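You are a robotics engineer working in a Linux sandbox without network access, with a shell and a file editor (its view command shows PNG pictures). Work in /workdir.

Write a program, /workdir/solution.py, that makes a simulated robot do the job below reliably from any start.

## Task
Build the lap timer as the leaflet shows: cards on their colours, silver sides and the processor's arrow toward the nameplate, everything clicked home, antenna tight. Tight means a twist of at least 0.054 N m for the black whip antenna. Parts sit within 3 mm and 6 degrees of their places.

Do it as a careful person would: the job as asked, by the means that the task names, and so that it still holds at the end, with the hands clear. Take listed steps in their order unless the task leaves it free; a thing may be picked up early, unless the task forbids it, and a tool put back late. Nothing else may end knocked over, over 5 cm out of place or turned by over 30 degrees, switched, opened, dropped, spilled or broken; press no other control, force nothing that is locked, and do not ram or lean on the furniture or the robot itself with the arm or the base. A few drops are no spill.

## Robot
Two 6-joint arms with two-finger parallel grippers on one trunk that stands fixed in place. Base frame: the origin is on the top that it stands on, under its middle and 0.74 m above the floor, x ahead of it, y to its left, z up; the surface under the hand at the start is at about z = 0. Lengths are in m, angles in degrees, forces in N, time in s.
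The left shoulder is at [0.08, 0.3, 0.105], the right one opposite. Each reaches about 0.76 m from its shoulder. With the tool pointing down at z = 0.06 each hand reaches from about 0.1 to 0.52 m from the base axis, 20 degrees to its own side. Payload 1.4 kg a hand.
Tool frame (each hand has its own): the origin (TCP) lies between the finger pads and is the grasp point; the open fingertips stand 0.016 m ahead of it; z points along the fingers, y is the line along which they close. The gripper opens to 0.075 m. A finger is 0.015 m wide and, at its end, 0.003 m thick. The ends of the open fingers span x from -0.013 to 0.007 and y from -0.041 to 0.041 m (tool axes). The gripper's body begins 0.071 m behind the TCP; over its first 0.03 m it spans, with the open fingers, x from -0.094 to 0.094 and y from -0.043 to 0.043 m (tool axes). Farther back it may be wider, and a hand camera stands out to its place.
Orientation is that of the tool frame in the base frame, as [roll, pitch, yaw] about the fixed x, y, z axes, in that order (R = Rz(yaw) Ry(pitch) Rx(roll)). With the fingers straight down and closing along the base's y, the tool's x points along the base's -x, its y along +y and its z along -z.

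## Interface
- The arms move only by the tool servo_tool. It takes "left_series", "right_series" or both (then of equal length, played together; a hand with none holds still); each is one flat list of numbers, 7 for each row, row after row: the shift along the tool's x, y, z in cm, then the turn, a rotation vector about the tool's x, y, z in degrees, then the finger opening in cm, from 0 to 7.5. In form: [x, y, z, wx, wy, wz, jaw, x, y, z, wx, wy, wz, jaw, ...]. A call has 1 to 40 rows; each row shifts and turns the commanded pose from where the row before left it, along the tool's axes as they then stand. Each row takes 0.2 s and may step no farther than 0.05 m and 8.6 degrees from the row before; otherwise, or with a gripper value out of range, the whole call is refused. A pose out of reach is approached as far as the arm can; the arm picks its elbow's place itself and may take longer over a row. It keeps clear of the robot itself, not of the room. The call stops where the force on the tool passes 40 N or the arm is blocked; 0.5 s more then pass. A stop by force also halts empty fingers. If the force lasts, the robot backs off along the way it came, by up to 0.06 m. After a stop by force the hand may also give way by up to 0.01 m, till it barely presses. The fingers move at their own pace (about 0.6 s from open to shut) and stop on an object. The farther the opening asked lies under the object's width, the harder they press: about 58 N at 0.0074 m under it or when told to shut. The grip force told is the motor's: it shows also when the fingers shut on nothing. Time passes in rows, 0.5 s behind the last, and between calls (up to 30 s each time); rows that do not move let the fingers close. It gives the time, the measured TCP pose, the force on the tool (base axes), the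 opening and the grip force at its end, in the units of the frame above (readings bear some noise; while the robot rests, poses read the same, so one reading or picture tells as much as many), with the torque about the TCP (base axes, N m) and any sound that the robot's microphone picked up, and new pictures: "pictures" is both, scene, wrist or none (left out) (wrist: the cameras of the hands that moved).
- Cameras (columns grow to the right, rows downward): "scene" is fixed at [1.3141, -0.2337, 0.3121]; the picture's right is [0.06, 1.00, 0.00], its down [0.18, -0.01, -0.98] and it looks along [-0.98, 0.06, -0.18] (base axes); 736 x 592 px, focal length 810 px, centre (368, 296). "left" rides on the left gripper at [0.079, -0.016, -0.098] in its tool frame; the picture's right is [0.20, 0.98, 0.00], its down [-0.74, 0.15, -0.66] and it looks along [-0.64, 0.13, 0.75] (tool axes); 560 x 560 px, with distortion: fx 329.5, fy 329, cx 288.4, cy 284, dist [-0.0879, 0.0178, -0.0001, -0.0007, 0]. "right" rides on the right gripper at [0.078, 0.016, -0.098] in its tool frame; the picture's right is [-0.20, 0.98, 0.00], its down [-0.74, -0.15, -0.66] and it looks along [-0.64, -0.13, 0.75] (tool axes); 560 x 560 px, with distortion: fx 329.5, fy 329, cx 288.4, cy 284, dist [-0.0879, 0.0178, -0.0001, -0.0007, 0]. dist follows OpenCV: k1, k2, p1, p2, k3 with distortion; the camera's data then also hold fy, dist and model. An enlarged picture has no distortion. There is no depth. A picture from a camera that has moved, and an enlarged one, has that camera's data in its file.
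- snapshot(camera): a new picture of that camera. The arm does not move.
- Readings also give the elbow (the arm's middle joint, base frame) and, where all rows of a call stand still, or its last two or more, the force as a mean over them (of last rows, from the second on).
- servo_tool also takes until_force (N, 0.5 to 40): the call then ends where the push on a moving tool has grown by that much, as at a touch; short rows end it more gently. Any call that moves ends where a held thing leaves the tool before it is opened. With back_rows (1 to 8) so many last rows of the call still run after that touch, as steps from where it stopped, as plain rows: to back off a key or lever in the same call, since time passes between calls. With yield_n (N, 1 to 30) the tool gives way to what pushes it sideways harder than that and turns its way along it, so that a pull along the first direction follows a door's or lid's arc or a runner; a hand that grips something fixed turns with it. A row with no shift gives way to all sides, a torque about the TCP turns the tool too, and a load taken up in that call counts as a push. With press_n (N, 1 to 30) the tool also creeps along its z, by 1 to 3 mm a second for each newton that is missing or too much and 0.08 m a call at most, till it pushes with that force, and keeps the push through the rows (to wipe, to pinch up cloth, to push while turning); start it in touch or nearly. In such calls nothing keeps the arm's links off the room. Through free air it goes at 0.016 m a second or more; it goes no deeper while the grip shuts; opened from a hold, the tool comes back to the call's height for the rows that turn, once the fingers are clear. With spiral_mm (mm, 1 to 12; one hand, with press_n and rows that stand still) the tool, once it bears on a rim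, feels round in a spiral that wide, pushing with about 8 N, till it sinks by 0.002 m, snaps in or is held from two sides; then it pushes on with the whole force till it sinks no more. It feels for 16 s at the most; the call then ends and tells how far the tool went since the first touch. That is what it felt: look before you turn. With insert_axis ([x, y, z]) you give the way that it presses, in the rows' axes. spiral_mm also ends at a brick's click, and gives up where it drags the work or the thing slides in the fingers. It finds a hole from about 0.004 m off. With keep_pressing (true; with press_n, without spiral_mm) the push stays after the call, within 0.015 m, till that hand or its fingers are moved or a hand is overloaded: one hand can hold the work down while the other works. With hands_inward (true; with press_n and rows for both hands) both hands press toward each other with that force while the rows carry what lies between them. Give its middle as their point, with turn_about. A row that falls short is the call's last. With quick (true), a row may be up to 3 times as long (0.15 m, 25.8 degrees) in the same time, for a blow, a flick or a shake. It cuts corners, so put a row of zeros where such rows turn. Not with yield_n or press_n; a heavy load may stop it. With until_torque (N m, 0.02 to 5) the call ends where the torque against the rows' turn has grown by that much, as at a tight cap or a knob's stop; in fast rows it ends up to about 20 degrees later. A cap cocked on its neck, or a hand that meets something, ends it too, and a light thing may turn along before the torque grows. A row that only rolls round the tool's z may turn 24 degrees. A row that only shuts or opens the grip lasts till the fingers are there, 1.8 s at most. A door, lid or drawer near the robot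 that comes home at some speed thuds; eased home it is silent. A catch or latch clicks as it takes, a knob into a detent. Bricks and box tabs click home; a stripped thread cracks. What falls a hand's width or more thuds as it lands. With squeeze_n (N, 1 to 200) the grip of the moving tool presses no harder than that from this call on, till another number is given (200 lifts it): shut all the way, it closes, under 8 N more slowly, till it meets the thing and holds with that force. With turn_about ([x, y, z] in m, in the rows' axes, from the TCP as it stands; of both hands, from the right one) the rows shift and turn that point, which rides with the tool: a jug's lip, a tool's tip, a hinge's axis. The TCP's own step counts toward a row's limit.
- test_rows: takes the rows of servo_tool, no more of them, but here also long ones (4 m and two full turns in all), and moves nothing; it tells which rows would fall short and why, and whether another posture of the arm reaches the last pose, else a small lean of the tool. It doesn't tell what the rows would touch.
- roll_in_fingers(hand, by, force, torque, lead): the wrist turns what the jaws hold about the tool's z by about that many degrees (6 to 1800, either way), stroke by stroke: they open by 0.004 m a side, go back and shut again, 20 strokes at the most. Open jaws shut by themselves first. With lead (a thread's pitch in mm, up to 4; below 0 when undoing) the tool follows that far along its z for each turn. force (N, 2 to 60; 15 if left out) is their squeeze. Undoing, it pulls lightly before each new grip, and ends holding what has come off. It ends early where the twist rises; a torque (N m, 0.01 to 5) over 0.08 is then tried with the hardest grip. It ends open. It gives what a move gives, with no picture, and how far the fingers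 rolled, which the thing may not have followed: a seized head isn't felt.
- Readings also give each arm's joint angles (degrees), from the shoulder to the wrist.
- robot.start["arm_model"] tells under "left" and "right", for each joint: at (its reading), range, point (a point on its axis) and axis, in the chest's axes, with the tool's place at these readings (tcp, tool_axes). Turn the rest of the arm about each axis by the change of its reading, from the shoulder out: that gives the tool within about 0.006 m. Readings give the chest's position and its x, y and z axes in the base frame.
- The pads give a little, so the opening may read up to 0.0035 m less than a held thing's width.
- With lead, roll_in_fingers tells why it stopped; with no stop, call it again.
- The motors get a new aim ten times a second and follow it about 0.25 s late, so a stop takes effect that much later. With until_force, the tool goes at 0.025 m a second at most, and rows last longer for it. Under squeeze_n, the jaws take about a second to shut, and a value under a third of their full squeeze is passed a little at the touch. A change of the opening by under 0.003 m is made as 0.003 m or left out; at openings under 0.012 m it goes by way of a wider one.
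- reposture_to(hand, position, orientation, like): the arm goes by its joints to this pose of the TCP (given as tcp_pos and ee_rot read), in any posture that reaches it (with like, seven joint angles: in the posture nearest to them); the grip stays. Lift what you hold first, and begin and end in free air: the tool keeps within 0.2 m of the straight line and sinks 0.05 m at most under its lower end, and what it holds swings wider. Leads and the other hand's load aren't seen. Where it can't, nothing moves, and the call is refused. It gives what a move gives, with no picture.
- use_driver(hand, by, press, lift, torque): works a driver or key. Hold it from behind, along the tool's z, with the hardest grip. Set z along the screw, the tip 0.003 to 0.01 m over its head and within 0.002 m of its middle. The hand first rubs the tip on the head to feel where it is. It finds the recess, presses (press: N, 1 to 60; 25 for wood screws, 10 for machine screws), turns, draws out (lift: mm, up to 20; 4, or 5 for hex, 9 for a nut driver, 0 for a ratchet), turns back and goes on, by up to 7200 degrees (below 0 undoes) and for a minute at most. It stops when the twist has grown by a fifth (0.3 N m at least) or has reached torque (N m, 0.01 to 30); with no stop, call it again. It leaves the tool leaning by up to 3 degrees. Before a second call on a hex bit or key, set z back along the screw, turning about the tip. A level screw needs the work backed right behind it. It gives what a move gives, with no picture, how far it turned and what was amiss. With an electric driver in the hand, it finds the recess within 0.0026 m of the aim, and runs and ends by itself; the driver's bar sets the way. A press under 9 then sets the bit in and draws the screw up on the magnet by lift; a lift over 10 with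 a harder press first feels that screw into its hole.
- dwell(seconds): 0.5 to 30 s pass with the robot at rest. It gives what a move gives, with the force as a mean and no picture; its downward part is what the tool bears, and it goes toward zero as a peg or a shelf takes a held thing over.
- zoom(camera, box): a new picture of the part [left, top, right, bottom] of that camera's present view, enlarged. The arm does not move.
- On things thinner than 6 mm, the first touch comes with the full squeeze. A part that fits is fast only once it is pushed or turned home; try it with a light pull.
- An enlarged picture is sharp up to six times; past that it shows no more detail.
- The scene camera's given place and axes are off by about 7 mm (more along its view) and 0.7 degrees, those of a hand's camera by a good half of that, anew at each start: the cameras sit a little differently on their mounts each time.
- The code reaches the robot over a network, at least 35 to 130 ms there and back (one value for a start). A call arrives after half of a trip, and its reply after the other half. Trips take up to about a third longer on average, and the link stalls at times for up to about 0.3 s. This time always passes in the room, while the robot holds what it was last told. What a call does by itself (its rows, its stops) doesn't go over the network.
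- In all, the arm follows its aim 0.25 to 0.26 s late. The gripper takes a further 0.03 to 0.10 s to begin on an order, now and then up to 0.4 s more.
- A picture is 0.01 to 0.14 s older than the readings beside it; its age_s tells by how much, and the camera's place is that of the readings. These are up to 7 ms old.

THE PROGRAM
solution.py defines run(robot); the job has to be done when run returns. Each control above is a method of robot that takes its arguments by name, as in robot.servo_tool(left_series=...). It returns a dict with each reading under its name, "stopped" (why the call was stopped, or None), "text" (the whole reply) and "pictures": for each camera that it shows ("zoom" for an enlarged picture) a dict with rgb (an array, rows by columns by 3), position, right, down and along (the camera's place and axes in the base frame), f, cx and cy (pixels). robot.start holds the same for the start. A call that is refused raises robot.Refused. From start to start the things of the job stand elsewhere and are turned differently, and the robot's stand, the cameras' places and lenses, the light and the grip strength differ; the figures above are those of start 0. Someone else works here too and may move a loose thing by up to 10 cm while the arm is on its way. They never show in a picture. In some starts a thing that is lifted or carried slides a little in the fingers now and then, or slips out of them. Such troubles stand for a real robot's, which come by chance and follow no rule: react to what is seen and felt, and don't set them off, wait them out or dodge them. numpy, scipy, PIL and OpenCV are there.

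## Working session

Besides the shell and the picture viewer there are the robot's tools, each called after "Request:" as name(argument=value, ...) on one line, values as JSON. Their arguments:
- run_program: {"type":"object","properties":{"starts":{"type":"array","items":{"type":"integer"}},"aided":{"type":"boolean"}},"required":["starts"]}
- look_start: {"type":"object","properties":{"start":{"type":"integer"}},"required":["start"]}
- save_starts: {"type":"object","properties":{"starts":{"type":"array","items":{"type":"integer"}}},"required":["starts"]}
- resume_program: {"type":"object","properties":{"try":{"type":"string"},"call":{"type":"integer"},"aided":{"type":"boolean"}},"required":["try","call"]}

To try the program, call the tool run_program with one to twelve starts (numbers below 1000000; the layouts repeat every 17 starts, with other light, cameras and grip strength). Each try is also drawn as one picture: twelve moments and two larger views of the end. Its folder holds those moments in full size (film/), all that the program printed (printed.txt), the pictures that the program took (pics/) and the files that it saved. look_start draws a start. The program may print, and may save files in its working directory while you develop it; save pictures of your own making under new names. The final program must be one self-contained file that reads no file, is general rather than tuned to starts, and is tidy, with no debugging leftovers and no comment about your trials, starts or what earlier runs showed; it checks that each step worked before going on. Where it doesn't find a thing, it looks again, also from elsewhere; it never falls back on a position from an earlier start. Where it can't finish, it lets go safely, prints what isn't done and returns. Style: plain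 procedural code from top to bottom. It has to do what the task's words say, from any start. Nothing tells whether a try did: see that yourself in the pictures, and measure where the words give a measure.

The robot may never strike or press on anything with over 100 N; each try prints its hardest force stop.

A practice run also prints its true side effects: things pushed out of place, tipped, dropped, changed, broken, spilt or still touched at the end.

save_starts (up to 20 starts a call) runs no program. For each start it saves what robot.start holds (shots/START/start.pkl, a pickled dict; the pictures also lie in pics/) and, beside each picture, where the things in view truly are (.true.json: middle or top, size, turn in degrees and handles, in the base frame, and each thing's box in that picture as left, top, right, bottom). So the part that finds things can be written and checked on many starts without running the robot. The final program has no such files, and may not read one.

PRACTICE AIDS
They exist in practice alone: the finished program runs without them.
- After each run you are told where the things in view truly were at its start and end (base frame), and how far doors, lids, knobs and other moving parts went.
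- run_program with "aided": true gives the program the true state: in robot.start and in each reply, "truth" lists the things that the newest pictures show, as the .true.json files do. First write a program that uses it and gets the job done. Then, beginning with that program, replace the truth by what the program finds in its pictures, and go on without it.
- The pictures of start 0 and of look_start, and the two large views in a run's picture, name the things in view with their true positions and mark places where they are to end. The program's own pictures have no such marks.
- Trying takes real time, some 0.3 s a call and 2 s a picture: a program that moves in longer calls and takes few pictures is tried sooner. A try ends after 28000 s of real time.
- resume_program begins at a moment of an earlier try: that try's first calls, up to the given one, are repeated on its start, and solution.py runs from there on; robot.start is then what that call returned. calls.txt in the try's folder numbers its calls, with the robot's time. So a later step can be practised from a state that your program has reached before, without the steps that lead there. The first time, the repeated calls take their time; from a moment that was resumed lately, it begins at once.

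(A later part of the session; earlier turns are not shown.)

```bash
cd /workdir/src; cat b_vision.py
```

```text
# --------------------------------------------------------------------------------------- seeing

HUES = {'red': (-2, 13, 0.22), 'orange': (19, 10, 0.3), 'yellow': (47, 14, 0.25), 'green': (130, 28, 0.17),
        'teal': (184, 16, 0.2), 'blue': (220, 15, 0.27), 'purple': (270, 24, 0.22)}  # hue, its leeway, saturation
GREYS = {'black': 0, 'dark': 0.5, 'grey': 2, 'white': 3, 'table': 3}
GOOD_FIT = 0.45


def camera_pose(shot):
    return untwist(twist(frame(shot['position'], np.transpose([shot['right'], shot['down'], shot['along']]))))


def table_colour(rgb):
    pixels = rgb[::4, ::4].reshape(-1, 3).astype(float)
    bright = pixels.mean(1)
    return np.median(pixels[(np.ptp(pixels, axis=1) < 0.3 * bright) & (bright > 0.7 * np.percentile(bright, 97))], 0)


def picture(w, points=None, margin=0.0):
    """A picture of some points with a margin around them, or of all in view, with a map for each colour.

    'shade' is the map of light once more, for edges of which either side may be the lighter one;
    'tint' is the faint blue-green of the clear cover.
    """
    lens = w.lens
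    size = lens['rgb'].shape[0]
    middle, half = np.full(2, size / 2), size / 2
    if points is not None:
        seen = apply(inv(tool_pose(w) @ w.mount), points)
        rays = np.clip(seen[:, :2] / np.maximum(seen[:, 2:], 0.02), -1.1, 1.1)
        r2 = (rays**2).sum(1, keepdims=True)
        pixels = rays * (1 + lens['dist'][0] * r2 + lens['dist'][1] * r2**2) * lens['f'] + (lens['cx'], lens['cy'])
        pixels = np.clip(pixels, 0, size)
        half = np.clip(np.ptp(pixels, axis=0).max() / 2 + 4 + margin / norm(seen.mean(0)) * lens['f'], size / 12, half)
        middle = np.clip((pixels.min(0) + pixels.max(0)) / 2, half, size - half)
    shot = w.robot.zoom(camera='right', box=[int(edge) for edge in (*(middle - half), *(middle + half))])['pictures']['zoom']
    w.reading = camera_pose(shot) @ inv(camera_pose(lens)) @ w.first_reading
    rgb = cv2.GaussianBlur((shot['rgb'] * w.white.mean() / w.white).astype(np.float32), (0, 0), 0.7)
    hue = cv2.cvtColor(rgb, cv2.COLOR_RGB2HSV)[..., 0]
    saturation = np.ptp(rgb, axis=2) / (rgb.max(2) + 20)
    maps = {name: np.clip((saturation - least) / 0.1 + 0.5, 0, 1)
            * np.clip((leeway - np.abs((hue - centre + 180) % 360 - 180)) / 5 + 0.5, 0, 1)
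            for name, (centre, leeway, least) in HUES.items()}
    maps['light'] = maps['shade'] = np.log((rgb.mean(2) + 10) / np.float32(w.white.mean() + 10))
    tint = np.log((rgb[..., 1] + rgb[..., 2] + 20) / (2 * rgb[..., 0] + 20))
    maps['tint'] = 25 * cv2.GaussianBlur(np.clip(tint, -0.04, 0.12), (0, 0), 1)
    return SimpleNamespace(rgb=rgb, maps=maps, f=shot['f'], centre=np.array([shot['cx'], shot['cy']]),
                           reading=w.reading, camera=tool_pose(w) @ w.mount,
                           hand=moved(inv(w.mount), hand_shape(w.reply['right_finger_gap'])))


def project(view, points):
    return points[..., :2] / points[..., 2:] * view.f + view.centre


def sight_lines(view, pixels):
    return np.c_[(pixels - view.centre) / view.f, np.ones(len(pixels))]


def sample(image, pixels):
    return cv2.remap(image, pixels.astype(np.float32), None, cv2.INTER_LINEAR, borderMode=cv2.BORDER_REPLICATE)


def cast(view, scene, pixels, see_through=None):
    """Which solid of a scene, given in the camera's frame, shows at each pixel (-1: none), and how far off."""
    rays = sight_lines(view, pixels)
    hit, depth = np.full(len(rays), -1), np.full(len(rays), np.inf)
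    for index, s in enumerate(scene):
        along = rays @ s.planes[:, :3].T
        crossing = -s.planes[:, 3] / np.where(along == 0, 1e-12, along)
        enter, leave = np.where(along < 0, crossing, 0).max(1), np.where(along >= 0, crossing, np.inf).min(1)
        nearer = (enter < leave) & (enter < depth) & (s.paint != see_through)
        hit[nearer], depth[nearer] = index, enter[nearer]
    return hit, depth


def backdrop(view, solids):
    """The hand and those of the solids that come into a picture, in the camera's frame."""
    edge = sight_lines(view, np.array([(0, 0), view.rgb.shape[1::-1]]))[:, :2]

    def in_view(p):
        return ((p[:, :2] > edge[0] * p[:, 2:]).any(0) & (p[:, :2] < edge[1] * p[:, 2:]).any(0)).all()

    return [s for s in view.hand + moved(inv(view.camera), solids) if in_view(s.points)]


def contrast(inside, outside):
    """The map in which the edge between two paints shows, and by what factor the step is to be taken."""
    if inside in ('clear', 'rim'):
        return 'tint', int(outside in GREYS)
    if inside in HUES and inside != outside:
        return inside, 1
    if outside in HUES and inside != outside:
        return outside, -1
    if inside in GREYS and outside in GREYS:
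        return 'light', 2 * np.sign(GREYS[inside] - GREYS[outside])
    return 'shade', 2 * (outside != 'hidden')


def outline(view, T, solids, others, step):
    """Points on the edges that a thing at T should show, with their pixels, normals and contrasts."""
    own = moved(inv(view.camera) @ T, solids)
    scene = own + others
    points, normals, owner = [np.zeros((0, 3))], [np.zeros((0, 2))], []
    for index, s in enumerate(own):
        if s.points[:, 2].min() < 0.02:
            continue
        pixels = project(view, s.points)
        a = cv2.convexHull(pixels.astype(np.float32), returnPoints=False)[:, 0]
        b = np.roll(a, -1)
        sides = pixels[b] - pixels[a]
        length = norm(sides, axis=1)
        ends = np.r_[0, np.cumsum(length)]
        at = np.arange(step / 2, ends[-1], step)
        k = np.searchsorted(ends, at) - 1
        t = (at - ends[k]) / length[k] * s.points[a[k], 2]
        t = (t / (t + (ends[k + 1] - at) / length[k] * s.points[b[k], 2]))[:, None]
        points.append(s.points[a[k]] * (1 - t) + s.points[b[k]] * t)
        normals.append(sides[k, ::-1] * (1, -1) / length[k, None])
        owner += [index] * len(k)
    points, normals, owner = np.vstack(points), np.vstack(normals), np.array(owner, int)
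    pixels = project(view, points)
    shown = ((pixels > 4) & (pixels < view.rgb.shape[0] - 5)).all(1)
    points, normals, owner, pixels = points[shown], normals[shown], owner[shown], pixels[shown]
    paints = np.array([s.paint for s in scene] + ['table'])
    (inner, inner_depth), (outer, outer_depth) = (cast(view, scene, pixels + d * normals, 'clear') for d in (-1.5, 2.5))
    behind_pane = cast(view, [s for s in scene if s.paint == 'clear'], pixels)[1] < points[:, 2] - 2 * MM
    depth = points[:, 2]
    contrasts = [contrast(a, b) for a, b in zip(paints[owner], paints[outer])]
    cues, factors = np.array([c for c, _ in contrasts], str), np.array([f for _, f in contrasts], float)
    keep = ((paints[inner] == paints[np.where(paints[owner] == 'clear', outer, owner)])
            & ((paints[outer] != paints[owner]) | (outer >= len(own))) & (factors != 0)
            & (outer_depth > depth * (1 - 6 / view.f) - MM)
            & (inner_depth > depth - np.where(inner == owner, 0.03, 2 * MM)))
    return SimpleNamespace(points=apply(inv(T) @ view.camera, points[keep]), pixels=pixels[keep], normals=normals[keep],
                           cues=cues[keep], factors=factors[keep], depth=depth[keep],
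                           faint=((cues == 'shade') | behind_pane | (cues == 'tint') & (outer >= 0))[keep])


def edge_offsets(view, edges, reach):
    """How far along its normal each edge truly lies, in pixels, and whether it shows at all."""
    steps = np.arange(-reach - 4, reach + 5)
    lines = edges.pixels[:, None] + edges.normals[:, None] * steps[:, None]
    profile = np.zeros(lines.shape[:2])
    for cue in set(edges.cues):
        these = edges.cues == cue
        profile[these] = sample(view.maps[cue], lines[these]) * edges.factors[these, None]
    drop = (profile[:, 2:-6] + profile[:, 3:-5] - profile[:, 5:-3] - profile[:, 6:-2]) / 2
    drop = np.where((edges.cues == 'shade')[:, None], np.abs(drop), drop)
    best = np.argmax(np.tanh(drop) * (1 - 0.4 * (steps[4:-4] / reach)**2), 1)
    every = np.arange(len(best))
    window = every[:, None], best[:, None] + np.arange(1, 8)
    rgb = sample(view.rgb, lines)[window]
    across = rgb[:, :1] - rgb[:, -1:]
    share = np.clip(((rgb - rgb[:, -1:]) * across).sum(2) / ((across**2).sum(2) + 1e-3), 0, 1)
    share = np.where((edges.cues == 'tint')[:, None], profile[window], share)
    slope = np.maximum(share[:, :-1] - share[:, 1:], 0)**2 + 1e-9
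    return best - reach + slope @ (np.arange(6) - 2.5) / slope.sum(1), drop[every, best] > 0.3


def slide(view, T, solids, others, span):
    """Shifts a thing across the picture, by up to span, to where its edges agree best; also tells how well."""
    edges = outline(view, T, solids, others, 9)
    if len(edges.points) < 8:
        return T, 0.0
    scale = np.median(edges.depth) / view.f
    stride = max(2, int(span / scale / 10))
    offsets = np.array(list(product(np.arange(-10, 11) * stride, repeat=2)))
    score = np.zeros(len(offsets))
    for cue in set(edges.cues) - {'shade'}:
        these = edges.cues == cue
        blurred = cv2.blur(view.maps[cue], (stride | 1, stride | 1))
        inner, outer = (sample(blurred, (edges.pixels[these] + d * edges.normals[these])[:, None] + offsets)
                        for d in (-stride, stride))
        score += np.tanh((inner - outer) * edges.factors[these, None]).sum(0)
    best = np.argmax(score * (1 - 0.1 * (offsets**2).sum(1) / (10 * stride)**2))
    return shift(*view.camera[:3, :2] @ offsets[best] * scale) @ T, score[best] / ((edges.cues != 'shade').sum() + 10)


def agreement(view, T, solids, others):
    """What share of the edges of a thing at T lie on edges in the picture; faint ones that don't show count less."""
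    edges = outline(view, T, solids, others, 5)
    if len(edges.points) < 12:
        return 0.0
    offsets, shown = edge_offsets(view, edges, 4)
    close = shown & (np.abs(offsets) < np.maximum(np.where(edges.cues == 'tint', 2.5, 1.5), 0.3 * MM * view.f / edges.depth))
    return close.sum() / (np.where(edges.faint & ~shown, 0.25, 1).sum() + 15)


def fit(view, T, solids, others, expected, leeway):
    """Moves a thing from T until its edges lie on those in the picture; also tells their agreement.

    The columns of leeway are the twists by which it may well differ from the expected pose.
    """
    prior = inv(leeway @ leeway.T + np.diag([1e-9] * 3 + [1e-3] * 3))
    for reach in (20, 9, 4):
        edges = outline(view, T, solids, others, 5)
        if len(edges.points) < 12:
            return T, 0.0
        offsets, shown = edge_offsets(view, edges, reach)
        if shown.sum() < 12:
            return T, 0.0
        points, normals = edges.points[shown], edges.normals[shown]
        goal = ((edges.pixels * edges.normals).sum(1) + offsets)[shown]
        for turn in range(6):
            relative = inv(view.camera) @ T
            seen = apply(relative, points)
            miss = goal - (project(view, seen) * normals).sum(1)
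            slope = np.c_[normals, -(normals * seen[:, :2]).sum(1) / seen[:, 2]] * view.f / seen[:, 2:] @ relative[:3, :3]
            slope = np.c_[slope, np.radians(np.cross(points, slope))]
            noise = max(0.6, 1.2 * np.median(np.abs(miss)), (reach - 4) * 0.6 * 0.7**turn)
            weighted = slope.T / (1 + (miss / noise)**2)**2 / (3 * noise)**2
            T = T @ untwist(np.linalg.solve(weighted @ slope + prior, weighted @ miss + prior @ twist(inv(T) @ expected)))
    return T, agreement(view, T, solids, others)


def leeway(w, name, T, doubt):
    """By what twists a thing may seem to differ from T: six for its own moves, then six for the arm's error."""
    at_tool = adjoint(inv(T) @ tool_pose(w))
    if w.carrier.get(name) == 'hand':
        return np.c_[at_tool * np.array([1, 0.5, 1, 300, 1500, 300]) * doubt, np.zeros((6, 6))]
    if name in FLAT:
        own = np.array([1, 1, 0, 0, 0, 400]) * doubt
    elif w.carrier.get(name) in FLAT:
        own = np.array([0.25, 0.25, 1, 600, 600, 600]) * doubt
    else:
        tip = min(doubt * (300 if name == 'cover' else 1000), 12)
        own = np.array([doubt, doubt, doubt / 2, tip, tip, min(doubt * 1000, 12)])
    upright = adjoint(frame((0, 0, 0), T[:3, :3].T))
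    return np.c_[upright * own, at_tool * np.array([6 * MM] * 3 + [1.5] * 3) * w.drift]


def settled(name, T):
    """A part's pose, put right onto the table and flat on one of its sides where it is nearly so."""
    rest = min(np.r_[[np.eye(4)], PARTS[name].rests], key=lambda rest: slant(T @ inv(rest)))
    if slant(T @ inv(rest)) < 3:
        T = shift(z=T[2, 3]) @ level(T @ inv(rest)) @ rest
    foot = apply(T, corners(SHAPES[name]))[:, 2].min()
    return shift(z=-foot if foot < 0.01 else 0) @ T


def register(w, name, expected, seen, leeways):
    """Takes in a sighting: shares the surprise between the thing's place and the arm's error."""
    carrier = w.carrier.get(name, 'table')
    if carrier == 'hand':
        assign(w, name, carrier, seen)
        return
    shares = np.linalg.pinv(leeways) @ twist(inv(expected) @ seen)
    T = seen @ untwist(-leeways[:, 6:] @ shares[6:])
    if carrier == 'table':
        T = level(T) if name in FLAT else settled(name, T)
    link = unrolled(w.reading)
    w.error = inv(link) @ T @ inv(seen) @ tool_pose(w) @ inv(w.reading) @ link
    w.drift = 0.15 if name in FLAT else max(0.15, 0.6 * w.drift)
    assign(w, name, carrier, T)


def stray(w, name, doubt):
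    """How far from where it is believed a thing may show."""
    if w.carrier[name] == 'hand':
        return 2.5 * doubt
    return 2.5 * doubt + w.drift * (0.012 + 0.05 * norm((pose_of(w, name) - tool_pose(w))[:3, 3]))


def tipped(w, name):
    """A thing's believed pose, and those into which it could have tipped from there."""
    T = pose_of(w, name)
    if w.carrier[name] == 'hand':
        pivot, turns = tool_pose(w) @ shift(z=0.01), spin(Y, (0, -12, 12, -25, 25, -45, 45))
    elif name in FLAT:
        return [T]
    else:
        angles = (-4, 4) if name == 'cover' else (-18, 18)
        pivot, turns = level(T) @ shift(z=T[2, 3]), np.r_[[np.eye(4)], spin(X, angles), spin(Y, angles)]
    return pivot @ turns @ inv(pivot) @ T


def measure(w, view, name, doubt):
    """Measures a thing that should be within about `doubt` of where it is believed; tells whether it is there."""
    view.camera = tool_pose(w) @ w.mount
    T, solids = pose_of(w, name), assembly(w, name)
    others, leeways = backdrop(view, surroundings(w, name)), leeway(w, name, T, doubt)
    results = [fit(view, T, solids, others, T, leeways)]
    if w.carrier[name] == 'hand':  # it counts as having slipped only where that fits clearly better
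        results.append((T, agreement(view, T, solids, others) + 0.06))
    if results[0][1] < 0.75:
        start, _ = slide(view, T, solids, others, stray(w, name, doubt))
        results.append(fit(view, start, solids, others, T, leeways))
    for start in tipped(w, name):
        if max(quality for _, quality in results) < 0.65:
            bold, quality = fit(view, slide(view, start, solids, others, stray(w, name, doubt))[0], solids, others, start, 4 * leeways)
            results.append((bold, quality - 0.1))
    seen, quality = max(results, key=lambda result: result[1])
    if quality >= GOOD_FIT:
        register(w, name, T, seen, leeways)
    return quality >= GOOD_FIT


def look(w, name, doubt=1 * MM, focus=None):
    """Measures a thing in a new picture of it, or of some points on it."""
    points = apply(pose_of(w, name), corners(assembly(w, name)) if focus is None else focus)
    return measure(w, picture(w, points, stray(w, name, doubt)), name, doubt)


def attitudes(name):
    """All ways in which a thing may stand or lie on the table."""
    rests = [np.eye(4)]
    if name in PARTS:
        rests += [rest for rest in PARTS[name].rests if slant(rest) > 1]
    if name in ('processor', 'cover'):
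        rests += [spin(axis, tip) for axis in (X, Y) for tip in ((-45, -20, 20, 45) if name == 'processor' else (-20, 20))]
    yaws = np.arange(0, 180 if name == 'cover' else 360, 10 if name in FLAT else 15)
    poses = (spin(Z, yaws)[:, None] @ np.array(rests)).reshape(-1, 4, 4)
    return shift(z=-apply(poses, corners(SHAPES[name]))[..., 2].min(-1)) @ poses


def spots(view, mark, others):
    """Sight lines to the blobs that could be a certain solid on the table, the likeliest first."""
    mask = view.maps[mark.paint] > 0.5 if mark.paint in HUES else view.maps['light'] < -0.7
    count, _, stats, middles = cv2.connectedComponentsWithStats(cv2.morphologyEx(
        mask.astype(np.uint8), cv2.MORPH_CLOSE, np.ones((5, 5), np.uint8)))
    hit, behind = cast(view, others, middles[1:])
    rays = sight_lines(view, middles[1:]) @ view.camera[:3, :3].T
    depth = (mark.points[:, 2].mean() - view.camera[2, 3]) / np.minimum(rays[:, 2], -1e-3)
    size = np.sqrt(stats[1:, cv2.CC_STAT_AREA] / np.prod(np.sort(np.ptp(mark.points, axis=0))[1:])) * depth / view.f
    reach = norm((view.camera[:3, 3] + rays * depth[:, None] - SHOULDER)[:, :2], axis=1)
    likely = (size > 0.25) & (size < 1.7) & (reach < 0.95) & (stats[1:, cv2.CC_STAT_AREA] > 12)
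    likely &= (depth < behind + 0.05) & ~np.isin(np.array([s.paint for s in others] + ['table'])[hit], ['hidden', mark.paint])
    return rays[likely][np.argsort(np.abs(size[likely] - 0.8))][:4]


def find(w, name, overview):
    """Looks for a thing anywhere in the present view; tells whether it has been found."""
    solids, known = assembly(w, name), surroundings(w, name)
    mark = next((s for s in solids if s.paint in HUES), solids[0])
    poses = attitudes(name)
    marks = apply(poses, mark.points).mean(1)
    for ray in spots(overview, mark, backdrop(overview, known)):
        eye = overview.camera[:3, 3]
        offsets = eye + ray * ((marks[:, 2:] - eye[2]) / ray[2]) - marks
        guesses = shift(*offsets.T) @ poses
        view = picture(w, apply(guesses, corners(solids)).reshape(-1, 3), 0.01)
        others = backdrop(view, known)
        trials = sorted((slide(view, T, solids, others, 0.02) for T in guesses), key=lambda trial: -trial[1])
        results = []
        for T, _ in trials[:4]:
            T = level(T) if name in FLAT else T
            leeways = leeway(w, name, T, 0.025)
            results.append((T, leeways, *fit(view, T, solids, others, T, leeways)))
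        T, leeways, seen, quality = max(results, key=lambda result: result[3])
        unhidden, whole = (len(outline(view, seen, solids, scene, 9).points) for scene in (others, []))
        if quality * min(1, 1.5 * unhidden / (whole + 1)) > GOOD_FIT + 0.1:
            w.carrier[name] = 'table'
            register(w, name, T, seen, leeways)
            return True
    return False
```

```bash
cd /workdir/src; cat c_motion.py d_plan.py
```

```text
# --------------------------------------------------------------------------------------- moving

RISES = np.array([(0, -up - near, near, 0, 0, 0) for up, near in
                  ((0, 0), (6, 0), (13, 0), (24, 0), (4, 12), (13, 12), (6, 28), (20, 28))])


def carried(w):
    return next(iter(riders(w, 'hand')), None)


def send(w, rows, **options):
    """Plays rows; raises where the arm runs into something or the fingers lose what they hold."""
    for first in range(0, len(rows), 40):
        w.reply = w.robot.servo_tool(right_series=np.round(rows[first:first + 40], 4).ravel().tolist(), **options)
        move, w.reading = twist(inv(w.reading) @ read_pose(w.reply)), read_pose(w.reply)
        w.clicked |= 'snap' in w.reply.get('heard', '')
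        w.drift = max(w.drift, min(1, w.drift + 4 * norm(move[:3]) + norm(move[3:]) / 60))
        if w.width and w.reply['right_finger_gap'] < 0.6 * w.width:
            name, w.width = carried(w), 0
            if name:
                assign(w, name, 'table', level(pose_of(w, name)))
                w.lost.add(name)
            raise RuntimeError('the fingers have lost their hold')
        if w.reply['stopped'] and not {'until_force', 'until_torque'} & set(options):
            raise RuntimeError(w.reply['stopped'])


def rows_along(w, path, step):
    """The rows that take the tool along some true poses, in steps of at most this length."""
    readings, rows = corrected(np.array(path), inv(w.error)), []
    for a, b in zip(readings, readings[1:]):
        move = twist(inv(a) @ b)
        count = 1 + int(max(norm(move[:3]) / step, norm(move[3:]) / min(8.3, 400 * step)))
        marks = [untwist(move * i / count) for i in range(count + 1)]
        rows += [[*twist(inv(c) @ d) * (100, 100, 100, 1, 1, 1), 100 * w.jaw] for c, d in zip(marks, marks[1:])]
    return rows


def line(w, T, step=0.012):
    send(w, rows_along(w, [tool_pose(w), T, T], step))


def stand_still(w, count, **options):
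    send(w, [[0, 0, 0, 0, 0, 0, 100 * w.jaw]] * count, **options)


def set_jaw(w, opening):
    w.jaw = min(opening, 0.075)
    stand_still(w, 1)


def arm_balls(w, q):
    """Forearm, hand and load as balls, at the joint angles q."""
    tool = tool_at(q)
    balls = [forearm_balls(q), hand_balls(tool, w.jaw)]
    if carried(w):
        points = grid(SHAPES[carried(w)], 0.03)
        balls.append(placed(tool @ w.local[carried(w)], np.c_[points, np.zeros(len(points))]))
    return np.concatenate(balls, -2)


def travel(w, T):
    """Goes to a pose through free air, rising and drawing in on the way as far as the things around ask."""
    start, goal = joints(tool_pose(w)), joints(T)
    routes = np.array([(start, start + a, goal + b, goal) for a in RISES for b in RISES])
    marks = np.r_[np.arange(0, 1, 1 / 6), np.arange(1, 2, 1 / 18), np.linspace(2, 3, 7)]
    blend = np.maximum(0, 1 - np.abs(marks[:, None] - np.arange(4)))
    balls = arm_balls(w, blend @ routes)
    gaps = np.minimum(clearance(balls, surroundings(w, carried(w)), 0.04), headroom(balls))
    lengths = norm(np.diff(balls[..., :3], axis=1), axis=-1).max(-1)
    toll = 1 + 60 * (1 - gaps / 0.04)**2 + 500 * (gaps < 0.005)
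    best = np.argmin((lengths * (toll[:, 1:] + toll[:, :-1])).sum(1))
    if gaps[best, 6:].min() < min(0, gaps[best, 0]):
        raise RuntimeError('there is no free way for the hand')
    for a, b in zip(routes[best], routes[best, 1:]):
        if np.abs(b - a).max() > 0.5:
            a = joints(tool_pose(w))
            path = tool_at(np.linspace(a, b, 2 + int(np.abs(b - a).max() / (4 if carried(w) else 6))))
            send(w, rows_along(w, path, 0.03 if carried(w) else 0.045))
    line(w, T)


def lower(w, T):
    """Sinks gently to a pose or onto what is in the way, and takes back the depth that the arm could not follow."""
    line(w, T, 0.003)
    line(w, shift(z=max(0, tool_pose(w)[2, 3] - T[2, 3])) @ tool_pose(w), 0.005)


def let_go(w):
    """Opens the fingers a little and draws them back."""
    w.width = 0
    set_jaw(w, max(w.jaw, w.reply['right_finger_gap'] + 0.014 * (w.jaw == 0)))
    line(w, within_reach(tool_pose(w) @ shift(z=-0.018)), 0.008)
    line(w, within_reach(shift(z=0.012) @ tool_pose(w) @ shift(z=-0.012)))


# ------------------------------------------------------------------------------------ searching

LOOKOUTS = np.array([shift(*SHOULDER[:2]) @ spin(Z, bearing) @ shift(out, 0, up) @ downward(0, lean)
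                     for out, up, lean, bearings in ((0.2, 0.18, 14, (-25, 15, 50, 80)), (0.3, 0.27, 33, (70, 40, 10, -25)),
                                                     (0.25, 0.23, 22, (-45, -5, 30, 62)), (0.36, 0.3, 45, (55, 25, -5)),
                                                     (0.16, 0.16, 3, (-20, 20, 60)))
                     for bearing in bearings])
CELL, MAP_CORNER, MAP_SIZE = 0.005, np.array([-0.1, -0.8]), (220, 260)


def calibrate(w):
    """Finds how the camera sits on the hand, from where it sees the open fingers against the bare table."""
    w.jaw, best, mount = 0.075, 0, w.mount
    for T in LOOKOUTS[[1, 2, 3, 0]]:
        travel(w, T)
        tool, fingers = tool_pose(w), hand_shape(w.reply['right_finger_gap'])
        tips = [SimpleNamespace(points=s.points, planes=s.planes, paint='black') for s in fingers[:4]]
        view = picture(w, apply(tool, corners(tips)), 0.015)
        for depth in np.arange(-12, 13, 4) * MM:
            start, _ = slide(view, shift(*view.camera[:3, 2] * depth) @ tool, tips, view.hand[4:], 0.01)
            seen, quality = fit(view, start, tips, view.hand[4:], tool, np.diag([4 * MM] * 3 + [0.3] * 3))
            if quality > best:
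                best, mount = quality, inv(seen) @ tool @ w.mount
        if best > 0.7:
            break
    w.mount = mount


def in_sight(w, name):
    seen = apply(inv(tool_pose(w) @ w.mount) @ pose_of(w, name), corners(SHAPES[name])).mean(0)
    across, down = seen[:2] / max(seen[2], 1e-3)
    return abs(across) < 0.8 and -0.8 < down < min(0.4, abs(across) - 0.15)


def look_around(w):
    """Measures the large things in sight anew, and looks for those that are missing."""
    for name in FLAT[::-1]:
        if name not in w.lost and in_sight(w, name):
            look(w, name, 4 * MM)
    view = picture(w)
    for name in [name for name in SHAPES if name in w.lost]:
        view.camera = tool_pose(w) @ w.mount
        if find(w, name, view):
            w.lost.remove(name)
    return view


def search(w):
    """Looks for what is missing, first from near where it last was, then from everywhere else."""
    if not carried(w):
        w.jaw = 0
    last = next((pose_of(w, name) for name in w.lost if name in w.carrier), tool_pose(w))
    aims = apply(LOOKOUTS, np.array([(-0.04, 0, 0.19)]))[:, 0]
    for T in LOOKOUTS[np.argsort(norm(aims[:, :2] - last[:2, 3], axis=1))]:
        travel(w, T)
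        look_around(w)
        if not w.lost:
            return
    raise LookupError('cannot find the ' + ', the '.join(sorted(w.lost)))


def cells(points):
    return np.clip(np.round((points[..., :2] - MAP_CORNER) / CELL), 0, np.array(MAP_SIZE) - 1).astype(np.int32)


def room_map(solids, blocked):
    """For each cell of the table, the distance to the nearest solid or blocked cell; negative within them."""
    taken = blocked.astype(np.uint8)
    for s in solids:
        cv2.fillConvexPoly(taken, cv2.convexHull(cells(s.points)[:, ::-1].copy()), 1)
    return CELL * (ndimage.distance_transform_edt(taken == 0) - ndimage.distance_transform_edt(taken))


def room(distances, poses, name):
    """How far a thing at each of these poses keeps from everything in a room map."""
    points = grid(SHAPES[name], 0.025)
    if name == 'base':
        points = points[points[:, 2] == 0]
    index = cells(apply(poses, points))
    return distances[index[..., 0], index[..., 1]].min(-1)


def survey(w):
    """Finds all things, and marks where the table ends or something unknown lies on it."""
    w.jaw, views = 0, []
    for T in LOOKOUTS[:8]:
        travel(w, T)
        views.append(look_around(w))
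    if w.lost:
        search(w)
    points = np.c_[np.indices(MAP_SIZE).reshape(2, -1).T * CELL + MAP_CORNER, np.zeros(np.prod(MAP_SIZE))]
    bare = np.zeros(len(points), bool)
    for view in views:
        view.camera = corrected(view.reading, w.error) @ w.mount
        seen = apply(inv(view.camera), points)
        pixels = project(view, seen)
        inside = np.flatnonzero((seen[:, 2] > 0.05) & ((pixels > 0) & (pixels < len(view.rgb) - 1)).all(1))
        inside = inside[cast(view, backdrop(view, surroundings(w)), pixels[inside])[0] < 0]
        column, row = pixels[inside].astype(int).T
        bare[inside] |= view.maps['light'][row, column] > -0.5
    apart = room_map(surroundings(w), np.zeros(MAP_SIZE)) > 0.02
    w.blocked = ndimage.binary_opening(~bare.reshape(MAP_SIZE) & apart, np.ones((4, 4)))


def inspect(w, name):
    """Measures a thing, after what carries it; raises if it is not there."""
    on_table = w.carrier[name] == 'table'
    if w.carrier[name] in FLAT:
        inspect(w, w.carrier[name])
    if not look(w, name, 5 * MM if on_table else 1.5 * MM) and not look(w, name, 15 * MM if on_table else 6 * MM):
        w.lost.add(name)
        raise RuntimeError(f'the {name} is not where it was')


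# ------------------------------------------------------------------------------------- planning

def lean_of(T):
    return 180 - slant(T)


def straightness(name, tools):
    """From 0 to 1, how well each grasp serves to put a part in.

    The wrist is soft, so a push runs along the line from the wrist to the part: that line should be upright.
    """
    if name == 'antenna':  # it is only stood on its stud with this grasp
        return np.interp(lean_of(tools), (10, 54, 58), (1, 0.6, 0))
    return np.interp(lean_of(tools @ spin(Y, 12.5)), (5, 13, 20, 23), (1, 0.85, 0.3, 0))


def rate(w, name, poses, tools, openings, host='table', rise=0.0):
    """Scores from 0 (impossible) to 1 for holding a thing at some poses with some grasps, and raising it from there."""
    T = poses @ tools
    score = np.clip(np.minimum(slack(T) - 4, slack(shift(z=rise) @ T)) / 8, 0, 1) * (lean_of(T) < 75)
    viable = score > 0
    openings = np.broadcast_to(np.minimum(openings, 0.075), score.shape)[viable]
    approach = [T[viable] @ shift(z=-back) for back in (0, 0.02, 0.045)]
    balls = np.concatenate([forearm_balls(joints(approach[-1])), *(hand_balls(at, openings) for at in approach)], -2)
    near = np.minimum(headroom(balls), clearance(balls, surroundings(w, name), 0.005))
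    far = clearance(balls, surroundings(w, name, host), 0.02)
    score[viable] *= np.clip(np.minimum((near - 0.5 * MM) / 0.004, far / 0.02), 0, 1)
    return score * (1 - lean_of(T) / 150)


def varied(w, scores):
    """Shuffles scores the more, the more often the present part has given trouble, so that other ways get tried."""
    return scores * w.random.uniform(size=scores.shape[-1])**(max(0, w.troubles - 1) / 4)


def fits_around(w, name, tools, openings):
    """Which grasps keep the open fingers clear of the thing itself."""
    return clearance(hand_balls(tools, np.minimum(openings, 0.075)), assembly(w, name), 0.005) > MM


def taking_scores(w, name):
    """How well each grasp takes a part from where it is; one across its narrow side holds it truest."""
    p = PARTS[name]
    return (rate(w, name, pose_of(w, name), p.grasps, p.widths + p.spare, w.carrier[name], 0.012)
            * fits_around(w, name, p.grasps, p.widths + p.spare) * np.where(p.widths == p.widths.min(), 1, 0.7))


def seating_scores(w, name, tools, widths):
    """How well each grasp puts a part into the base, for each way in which it may sit there."""
    p = PARTS[name]
    seats = (pose_of(w, 'base') @ p.seats)[:, None]
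    scores = rate(w, name, seats, tools, widths + 0.014, 'base', 0.045 if name == 'cover' else 0.015)
    return scores * straightness(name, tools)


def loose_parts(w):
    return [name for name in riders(w, 'table') if name in PARTS]


def stops(w, name):
    """Free places on the table where a part could be set down for a new grip, and how roomy each is."""
    count, rests = 6000, PARTS[name].rests
    out = w.random.uniform(0.2, 0.6, count)
    poses = (shift(*SHOULDER[:2]) @ spin(Z, w.random.uniform(-40, 70, count)) @ shift(out)
             @ spin(Z, w.random.uniform(0, 360, count)) @ rests[w.random.integers(len(rests), size=count)])
    poses = shift(z=-apply(poses, corners(SHAPES[name]))[..., 2].min(-1)) @ poses
    space = room(room_map(surroundings(w, name) + w.lane, w.blocked), poses, name)
    scores = np.interp(space, (0.008, 0.035, 0.08), (0, 0.8, 1)) * np.clip(1 - 2 * (out - 0.4), 0, 1)
    for other in set(loose_parts(w)) - {name}:
        scores *= np.interp(norm((poses - pose_of(w, other))[:, :2, 3], axis=1), (0.08, 0.18), (0.3, 1))
    best = np.argsort(-scores, kind='stable')[:200]
    return poses[best], scores[best]


def plan_move(w, name, to_base):
    """Chooses a grasp on a part, and where to take it: into the base, or to a stop on the way there.

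    Returns the grasp, the part's width in it, the thing that is to carry the part, and its pose on that.
    """
    p = PARTS[name]
    if carried(w):
        tools, widths = np.r_[p.grasps, [inv(w.local[name])]], np.r_[p.widths, w.width]
        taking = np.arange(len(tools)) == len(p.grasps)
    else:
        tools, widths, taking = p.grasps, p.widths, varied(w, taking_scores(w, name))
    goals, scores = [('base', seat) for seat in p.seats], seating_scores(w, name, tools, widths) * to_base
    if (scores * taking).max() < 0.35 * taking.max():
        poses, space = stops(w, name)
        goals += [('table', T) for T in poses]
        at_stop = rate(w, name, poses[:, None], tools, widths + p.spare, rise=0.012) * space[:, None]
        if name in STANDS:
            stand, x, z = STANDS[name]
            slots = shift(x * MM, 0, z * MM) @ spin(Z, (0, 180))
            goals += [(stand, T) for T in slots]
            at_stop = np.r_[at_stop, rate(w, name, pose_of(w, stand) @ slots[:, None], tools, widths + p.spare, stand, 0.015)]
        regrip = at_stop * fits_around(w, name, tools, widths + p.spare)
        worth = np.maximum(scores.max(0), 0.01 * straightness(name, tools))
        for _ in range(3):
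            onward = at_stop * 0.5 * (regrip * worth).max(1, keepdims=True)
            worth = np.maximum(worth, onward.max(0))
        scores = np.r_[scores, onward]
    goal, grasp = np.unravel_index(np.argmax(scores * taking), scores.shape)
    if not scores[goal, grasp] * taking[grasp] > 0:
        raise RuntimeError(f'no way to move the {name}')
    return tools[grasp], widths[grasp], *goals[goal]


def screwing_poses(base):
    """The tool's poses along one stroke that turns the antenna."""
    hold = base @ PARTS['antenna'].seats[0] @ shift(z=0.067)
    return shift(*hold[:3, 3]) @ downward(polar(hold)[1]) @ spin(Z, np.arange(-96, 97, 8))


def without(w, *names):
    """A copy of what is known, to try things out in, with some parts left out."""
    carrier = {name: carrier for name, carrier in w.carrier.items() if name not in names}
    return SimpleNamespace(**{**vars(w), 'carrier': carrier, 'local': dict(w.local)})


def hindrance(w, name):
    """The loose part that keeps the hand from taking this one, if there is any."""
    score = taking_scores(w, name).max()
    for other in loose_parts(w):
        if other != name and score < 0.3 and taking_scores(without(w, other), name).max() > 2 * score + 0.1:
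            return other
    return None


def offers(w, names):
    """For the parts to be put in, the scores of the grasps by which they can be taken off their stands."""
    trial, taking = without(w, *loose_parts(w), carried(w)), {}
    for name in names:
        taking[name] = np.zeros(len(PARTS[name].grasps))
        if w.carrier[name] in ('card stand', 'parts stand'):
            taking[name] = taking_scores(trial, name) * np.maximum(0, 1 - lean_of(PARTS[name].grasps) / 60)
            del trial.carrier[name]
    return taking


def ease_of_work(w, taking, base):
    """From 0 to 1, how well the hardest of the parts on offer could be put in with the base at this pose."""
    trial, ease = without(w, *loose_parts(w), carried(w)), 1
    trial.local['base'] = base
    for name in taking:
        p = PARTS[name]
        scores = seating_scores(trial, name, p.grasps, p.widths).max(0)
        trial.carrier[name], trial.local[name] = 'base', p.seats[0]
        ease = min(ease, scores.max())
        if taking[name].max() > 0:
            ease = min(ease, (scores * taking[name]).max() / taking[name].max())
        if name == 'antenna':
            ease = min(ease, rate(trial, name, np.eye(4), screwing_poses(base), 0.04, 'base').min())
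        if ease < 0.1:
            break
    return ease


def plan_slide(w, names):
    """The cheapest way for the base over the table to a place where the parts named can be put in."""
    start = pose_of(w, 'base')
    shape = (41, 41, 24)
    i, j, k = np.indices(shape).reshape(3, -1)
    first = np.ravel_multi_index((28, 24, 0), shape)
    poses = shift(0.02 * (i - i[first]), 0.02 * (j - j[first])) @ start @ spin(Z, 15 * k)
    firm = room(room_map(surroundings(w, 'base', *loose_parts(w)), w.blocked), poses, 'base')
    toll = 1 + 30 * np.clip(1 - firm / 0.035, 0, 1)**2 + 1000 * (firm < 0.008) + 200 * np.maximum(0, polar(poses)[0] - 0.52)
    for name in loose_parts(w):
        toll += 8 * (room(room_map(moved(pose_of(w, name), SHAPES[name]), np.zeros(MAP_SIZE)), poses, 'base') < 0.025)
    graph = sparse.csr_matrix((len(poses), len(poses)))
    for di, dj, dk in ((1, 0, 0), (0, 1, 0), (1, 1, 0), (1, -1, 0), (0, 0, 1)):
        here = np.flatnonzero((i + di < shape[0]) & (j + dj < shape[1]) & (j + dj >= 0))
        there = np.ravel_multi_index((i[here] + di, j[here] + dj, k[here] + dk), shape, mode='wrap')
        graph += sparse.csr_matrix((0.01 * norm([di, dj, 1.5 * dk]) * (toll[here] + toll[there]), (here, there)), graph.shape)
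    cost, previous = dijkstra(graph, directed=False, indices=first, return_predecessors=True)
    cost += 0.05 * toll
    for name in names:
        out, bearing = polar(poses @ PARTS[name].seats[0])
        cost += np.where((out > 0.2) & (out < (0.35 if name in ('cover', 'antenna') else 0.39)) & (bearing > -35), 0, np.inf)
    taking, node, least = offers(w, names), None, np.inf
    for candidate in np.argsort(cost)[:300]:
        if cost[candidate] >= least:
            break
        ease = ease_of_work(w, taking, poses[candidate])
        total = cost[candidate] + 3 * max(0, 0.85 - ease) + 10 * max(0, 0.5 - ease)
        if ease > 0.1 and total < least:
            node, least, w.ease = candidate, total, min(ease, 0.55)
    if node is None:
        raise RuntimeError('no place for the base within reach')
    nodes = [node]
    while nodes[-1] != first:
        nodes.append(previous[nodes[-1]])
    return poses[nodes[::-1]]


def slide_merits(w, path):
    """The merit of each grasp on the base for sliding it up to each pose of a path."""
    pinches = np.c_[(BASE_GRASPS @ shift(z=0.012))[:, :3, 3], np.zeros(len(BASE_GRASPS))]
    usable = clearance(pinches[:, None], assembly(w, 'base'), 0.01) < MM
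    usable &= fits_around(w, 'base', BASE_GRASPS, BASE_WIDTHS + 0.016)
    scores = np.minimum.accumulate(rate(w, 'base', path[:, None], BASE_GRASPS, BASE_WIDTHS + 0.016) * usable)
    return np.arange(len(path))[:, None] * scores**0.7 * (1 - 4 * norm(pinches[:, :2], axis=1))
```

```bash
cd /workdir/src; cat e_steps.py
```

```text
# ---------------------------------------------------------------------------------------- steps

def around(T, radius):
    """The corners of a level square about a pose."""
    return T[:3, 3] + radius * np.array(list(product((-1, 1), (-1, 1), (0,))))


def close_in(w, name, grasp, width, focus=None):
    """Centres the open fingers on a thing by sight, and shuts them."""
    for lenience in np.linspace(1, 2.5, 7):
        line(w, pose_of(w, name) @ grasp, 0.008)
        if not look(w, name, focus=focus):
            inspect(w, name)
        miss = np.abs(twist(inv(pose_of(w, name) @ grasp) @ tool_pose(w)))
        if (miss < lenience * np.array([1.5 * MM, 0.8 * MM, 1.5 * MM, 2, 2, 2])).all():
            break
    else:
        raise RuntimeError(f'cannot centre the fingers on the {name}')
    set_jaw(w, 0)
    if not width - 0.004 < w.reply['right_finger_gap'] < width + 0.003:
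        raise RuntimeError(f'the fingers have not closed on the {name} as they should')
    w.width = width


def grip(w, name, grasp, width, spare):
    w.jaw = min(width + spare, 0.075)
    travel(w, within_reach(pose_of(w, name) @ grasp @ shift(z=-0.045)))
    inspect(w, name)
    if not rate(w, name, pose_of(w, name), grasp[None], w.jaw, w.carrier[name])[0] > 0:
        raise RuntimeError(f'the {name} needs another grasp')
    line(w, within_reach(pose_of(w, name) @ grasp @ shift(z=-0.022)))
    focus = around(grasp @ shift(z=0.012), 0.04) if name == 'base' else None
    if not look(w, name, focus=focus):
        inspect(w, name)
    close_in(w, name, grasp, width, focus)


def measure_load(w):
    """Measures how the carried part sits in the fingers."""
    if not any(look(w, carried(w), doubt) for doubt in (1.5 * MM, 5 * MM, 12 * MM)):
        raise RuntimeError(f'cannot see how the {carried(w)} sits in the fingers')


def lift(w, name):
    T = pose_of(w, name)
    assign(w, name, 'hand', T)
    line(w, within_reach(shift(z=0.016) @ tool_pose(w)), 0.004)
    line(w, within_reach(shift(z=0.04 if name == 'cover' and T[2, 3] > 0.01 else 0.015) @ tool_pose(w)), 0.008)
    measure_load(w)


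def press_home(w, name):
    """Pushes the carried part into its socket, harder and harder, until it clicks."""
    down = (-tool_pose(w)[2, :3]).round(3).tolist()
    for force in (4, 10, 16, 22, 27, 30, 30):
        if not w.clicked:
            stand_still(w, 8, press_n=force, insert_axis=down)
    stand_still(w, 8, press_n=1, insert_axis=down)
    if not w.clicked:
        raise RuntimeError(f'the {name} has not clicked')
    w.fast.add(name)


def put(w, name, host, seat):
    """Sets the carried part down on the table or on a stand, or puts it into the base."""
    def hand_for(height):
        return shift(z=height) @ pose_of(w, host) @ seat @ inv(w.local[name])

    def offset():
        sight = np.r_[apply(pose_of(w, host), around(seat, 0.09 if name == 'cover' else 0.04)),
                      apply(pose_of(w, name), corners(SHAPES[name]))]
        view = picture(w, sight, 0.005)
        if not measure(w, view, host, 1 * MM):
            inspect(w, host)
        if not measure(w, view, name, 1.5 * MM):
            measure_load(w)
        return np.abs(twist(inv(pose_of(w, host) @ seat) @ pose_of(w, name)))

    travel(w, within_reach(hand_for(0.03 if host == 'table' else 0.057)))
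    if host == 'table':
        measure_load(w)
        line(w, hand_for(0.01), 0.006)
        lower(w, hand_for(-0.008))
    else:
        inspect(w, host)
        measure_load(w)
        if slack(hand_for(0)) < 2:
            raise RuntimeError(f'the {name} cannot go in with this grasp')
        entry = PARTS[name].entry
        heights = (0.035, *(entry + np.array([10, 5, 4, 3, 3, 3, 3, 3, 3, 3]) * MM))
        for height, lenience in zip(heights, np.linspace(0.6, 2.6, len(heights))):
            line(w, within_reach(hand_for(height)), 0.008)
            miss = offset()
            if miss[:2].max() < lenience * 0.5 * MM and miss[Z] < entry + 0.006 and miss[3:].max() < lenience * 1.3:
                break
        else:
            raise RuntimeError(f'cannot line the {name} up')
        if host == 'base' and name != 'antenna':
            w.clicked = False
            line(w, hand_for(entry - 0.004), 0.003)
            if not w.clicked and offset()[:2].max() > 2.2 * MM:
                raise RuntimeError(f'the {name} has missed the mouth of its socket')
            press_home(w, name)
        else:
            lower(w, hand_for(entry - 0.004 if host == 'base' else -0.003))
    w.carrier[name], w.local[name] = host, seat
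    let_go(w)
    if name not in w.fast:
        inspect(w, name)


def pull_cover(w):
    """Draws the cover nearer with the shut fingertips on its top, where it is too far off for a grip."""
    def touch():
        cover = pose_of(w, 'cover')
        outward = shift(*cover[:2, 3], 0.051) @ spin(Z, polar(cover)[1])
        options = np.array([outward @ shift(-near) @ downward(0, lean) @ spin(Z, roll) @ shift(z=-0.016)
                            for near in np.arange(0.018, 0.06, 0.004) for lean in range(56, 75, 3) for roll in (90, -90)])
        tips = apply(inv(cover) @ options, np.array([(0, 0, 0.016)]))[:, 0]
        balls = hand_balls(shift(z=0.007) @ options, 0)
        free = (np.abs(tips[:, :2]) < (0.068, 0.037)).all(1) & (np.abs(tips[:, :2]) > (0.039, 0.018)).any(1)
        free &= (clearance(balls, surroundings(w), 0.01) > MM) & (headroom(balls) > 0.008)
        best = np.argmax(np.where(free, np.minimum(slack(options), 6), -90))
        if not free[best] or slack(options[best]) < -11:
            raise RuntimeError('the cover is out of reach')
        return options[best]

    def pressing(T):
        q, tip = joints(T), shift(z=0.016)
        lever = (tool_at(q + 0.01 * np.eye(6)) @ tip - tool_at(q) @ tip)[:, 2, 3] / np.radians(0.01)
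        return tool_at(q - np.degrees(4.0 * lever / (80, 80, 80, 8, 8, 8)))

    w.jaw = 0
    travel(w, shift(z=0.025) @ touch() @ shift(z=-0.03))
    inspect(w, 'cover')
    line(w, shift(z=0.014) @ touch())
    inspect(w, 'cover')
    start, out = touch(), polar(pose_of(w, 'cover'))[0]
    line(w, shift(z=0.006) @ start, 0.005)
    inward = spin(Z, polar(start)[1]) @ (-0.06, 0, 0, 0)
    path = shift(*np.linspace((0, 0, 0), inward[:3], 7).T) @ start
    send(w, rows_along(w, [tool_pose(w), *map(pressing, path), path[-1], shift(z=0.03) @ path[-1]], 0.006))
    assign(w, 'cover', 'table', shift(*0.7 * inward[:3]) @ pose_of(w, 'cover'))
    if not look(w, 'cover', 0.02):
        inspect(w, 'cover')
    if polar(pose_of(w, 'cover'))[0] > out - 0.006:
        raise RuntimeError('the cover has not come nearer')


def move_part(w, name, to_base):
    """Takes a part one stage farther: into the base or, where that is not possible yet, to a better place."""
    if not carried(w):
        if hindrance(w, name):
            name, to_base = hindrance(w, name), False
        steep = lean_of(PARTS[name].grasps) < 62 + 5 * w.troubles
        if name == 'cover' and polar(pose_of(w, name))[0] > 0.58 and taking_scores(w, name)[steep].max() < 0.2:
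            pull_cover(w)
            return
        grasp, width, _, _ = plan_move(w, name, to_base)
        grip(w, name, grasp, width, PARTS[name].spare)
        lift(w, name)
    put(w, name, *plan_move(w, name, to_base)[2:])


def slide_base(w, path):
    """Slides the base along as much of a path as one grip on it allows."""
    merit = varied(w, slide_merits(w, path))
    last, best = np.unravel_index(np.argmax(merit), merit.shape)
    if not merit[last, best] > 0:
        raise RuntimeError('no grip on the base lets it be slid')
    grasp = BASE_GRASPS[best]
    grip(w, 'base', grasp, BASE_WIDTHS[best], 0.016)
    if norm((pose_of(w, 'base') - path[0])[:3, 3]) > 0.025:
        raise RuntimeError('the base has been moved')
    hold = inv(pose_of(w, 'base')) @ tool_pose(w)
    commanded = tool_pose(w)
    try:
        for T in [*path[1:last + 1], path[last]]:
            commanded = commanded @ inv(tool_pose(w)) @ T @ hold
            line(w, T @ hold, 0.008)
    finally:
        assign(w, 'base', 'table', level(tool_pose(w) @ inv(hold)))
    send(w, rows_along(w, [commanded, tool_pose(w)], 0.008))
    let_go(w)
    if not look(w, 'base', 0.015):
        inspect(w, 'base')


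def bring_base(w, names):
    """One move toward having the base where the hand can work on it from above: clears its way, or slides it."""
    path = plan_slide(w, names)
    if len(path) == 1:
        return
    w.lane = [s for T in path for s in moved(T, [block((0, 0), (210, 100), (0, 15), 'hidden')])]
    if not slide_merits(w, path).max() > 0:
        w.lane += moved(path[0], [cone((0, 0), (280, 280), (0, 15), 'hidden')])
    lane = room_map(w.lane, np.zeros(MAP_SIZE))
    in_way = [name for name in loose_parts(w) if room(lane, pose_of(w, name), name) < 0.012]
    if in_way:
        move_part(w, min(in_way, key=lambda name: polar(pose_of(w, name))[0]), False)
    else:
        slide_base(w, path)


def nearest_seat(w, name):
    return min(PARTS[name].seats, key=lambda seat: norm(twist(inv(seat) @ w.local[name])[3:]))


def off_seat(w, name):
    """How a part on the base differs from sitting home: sideways, in height, and in angle."""
    miss = np.abs(twist(inv(nearest_seat(w, name)) @ w.local[name]))
    return norm(miss[:2]), miss[Z], miss[3:5 if name == 'antenna' else 6].max()


def sits_home(w, name):
    """Tells by sight whether a part sits in its place."""
    seat = w.local[name] = nearest_seat(w, name)
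    inspect(w, 'base')
    seen = look(w, name, 1.5 * MM)
    sideways, height, angle = off_seat(w, name)
    w.local[name] = seat
    return seen and sideways < 2.5 * MM and height < 2 * MM and angle < 5


def confirm(w, name):
    """Makes sure by sight that a part that has clicked is home, if need be from another side."""
    if not sits_home(w, name):
        T = shift(z=0.1) @ pose_of(w, name)
        travel(w, within_reach(shift(*T[:3, 3]) @ downward(polar(T)[1] + w.random.uniform(-100, 100))))
        raise RuntimeError(f'the {name} does not look to be home')


def screw_home(w):
    """Turns the antenna stroke by stroke until it twice refuses to go on."""
    w.jaw = 0.04
    travel(w, within_reach(shift(z=0.05) @ screwing_poses(pose_of(w, 'base'))[0]))
    inspect(w, 'antenna')
    w.local['antenna'] = shift(z=1.5 * MM) @ nearest_seat(w, 'antenna')
    sight = np.r_[around(w.local['antenna'], 0.045), apply(w.local['antenna'], corners(SHAPES['antenna']))]
    stalls = 0
    for stroke in range(14):
        base = pose_of(w, 'base')
        close_in(w, 'base', inv(base) @ screwing_poses(base)[0], PARTS['antenna'].widths[0], sight)
        poses = screwing_poses(pose_of(w, 'base'))
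        send(w, rows_along(w, tool_pose(w) @ inv(poses[0]) @ poses, 0.03), until_torque=0.15)
        stalls = stalls + 1 if w.reply['stopped'] else 0
        w.width = 0
        set_jaw(w, 0.04)
        if stalls == 2:
            break
        rolled = (heading(poses[0]) - heading(tool_pose(w)) + 20) % 360 - 20
        send(w, rows_along(w, [tool_pose(w), *poses[:max(1, int(rolled / 8))][::-1]], 0.03))
    line(w, within_reach(shift(z=0.06) @ tool_pose(w)))
    if stalls < 2:
        raise RuntimeError('the antenna has not come tight')
    w.fast.add('antenna')


def back_off(w):
    """Gets the hand free after a step has gone wrong."""
    try:
        if tool_pose(w)[2, 3] > 0.15:
            return
        if carried(w):
            line(w, within_reach(shift(z=0.02) @ tool_pose(w)), 0.006)
        else:
            let_go(w)
    except (RuntimeError, w.robot.Refused) as trouble:
        print('while backing off:', trouble)


def install(w, names):
    """Gets the first of the parts named home, one move at a time, as things then stand; tells whether it is."""
    name, w.troubles = names[0], 0
    for _ in range(40):
        w.lane = w.lane if carried(w) else []
        try:
            if w.lost:
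                search(w)
            elif carried(w):
                move_part(w, carried(w), carried(w) == name and not w.lane and w.troubles % 3 < 2)
            elif name in w.fast:
                confirm(w, name)
                return True
            elif ease_of_work(w, offers(w, names), pose_of(w, 'base')) < w.ease * (0.4 if riders(w, 'base') else 0.75):
                bring_base(w, names)
            elif w.carrier[name] != 'base' or off_seat(w, name)[0] > 3 * MM or off_seat(w, name)[2] > 15:
                move_part(w, name, True)
            else:
                screw_home(w)
        except (RuntimeError, w.robot.Refused) as trouble:
            print(f'{name}: {trouble}')
            back_off(w)
            w.troubles += 1
            if w.troubles == 12:
                break
            if w.troubles % 4 == 0 and not carried(w):
                w.lost.add(name if w.carrier[name] == 'table' else w.carrier[name])
    return False


def withdraw(w):
    """Sets down whatever is still in the fingers and takes the hand away from the work."""
    for attempt in range(5):
        try:
            if carried(w) and attempt < 2:
                move_part(w, carried(w), False)
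            elif carried(w):
                send(w, rows_along(w, [tool_pose(w), shift(z=-tool_pose(w)[2, 3]) @ tool_pose(w)], 0.005), until_force=8)
                assign(w, carried(w), 'table', pose_of(w, carried(w)))
                let_go(w)
            travel(w, LOOKOUTS[0])
            return
        except (RuntimeError, w.robot.Refused) as trouble:
            print('while withdrawing:', trouble)
            back_off(w)


def run(robot):
    lens = robot.start['pictures']['right']
    w = SimpleNamespace(
        robot=robot, reply=robot.start, random=np.random.default_rng(0), lens=lens, white=table_colour(lens['rgb']),
        reading=read_pose(robot.start), first_reading=read_pose(robot.start), clicked=False,
        mount=inv(read_pose(robot.start)) @ camera_pose(lens),  # the camera's pose on the tool
        error=np.eye(4), drift=2.0,  # the error of the arm's readings, and how unsure that is
        jaw=0.075, width=0,  # the opening asked of the fingers, and the width of what they hold
        carrier={name: stand for name, (stand, _, _) in STANDS.items()},  # what each thing rests on
        local={name: shift(x * MM, 0, z * MM) for name, (_, x, z) in STANDS.items()},  # and its pose on that
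        lost=set(SHAPES) - set(STANDS), fast=set(), blocked=np.zeros(MAP_SIZE), lane=[], ease=0.55, troubles=0)
    remaining = list(PARTS)
    try:
        calibrate(w)
        survey(w)
        while remaining and install(w, remaining):
            print(f'The {remaining.pop(0)} is home.')
    except (LookupError, RuntimeError, robot.Refused) as trouble:
        print(trouble)
    withdraw(w)
    print('Not done: ' + ', '.join(remaining) if remaining else 'The lap timer is built.')
```

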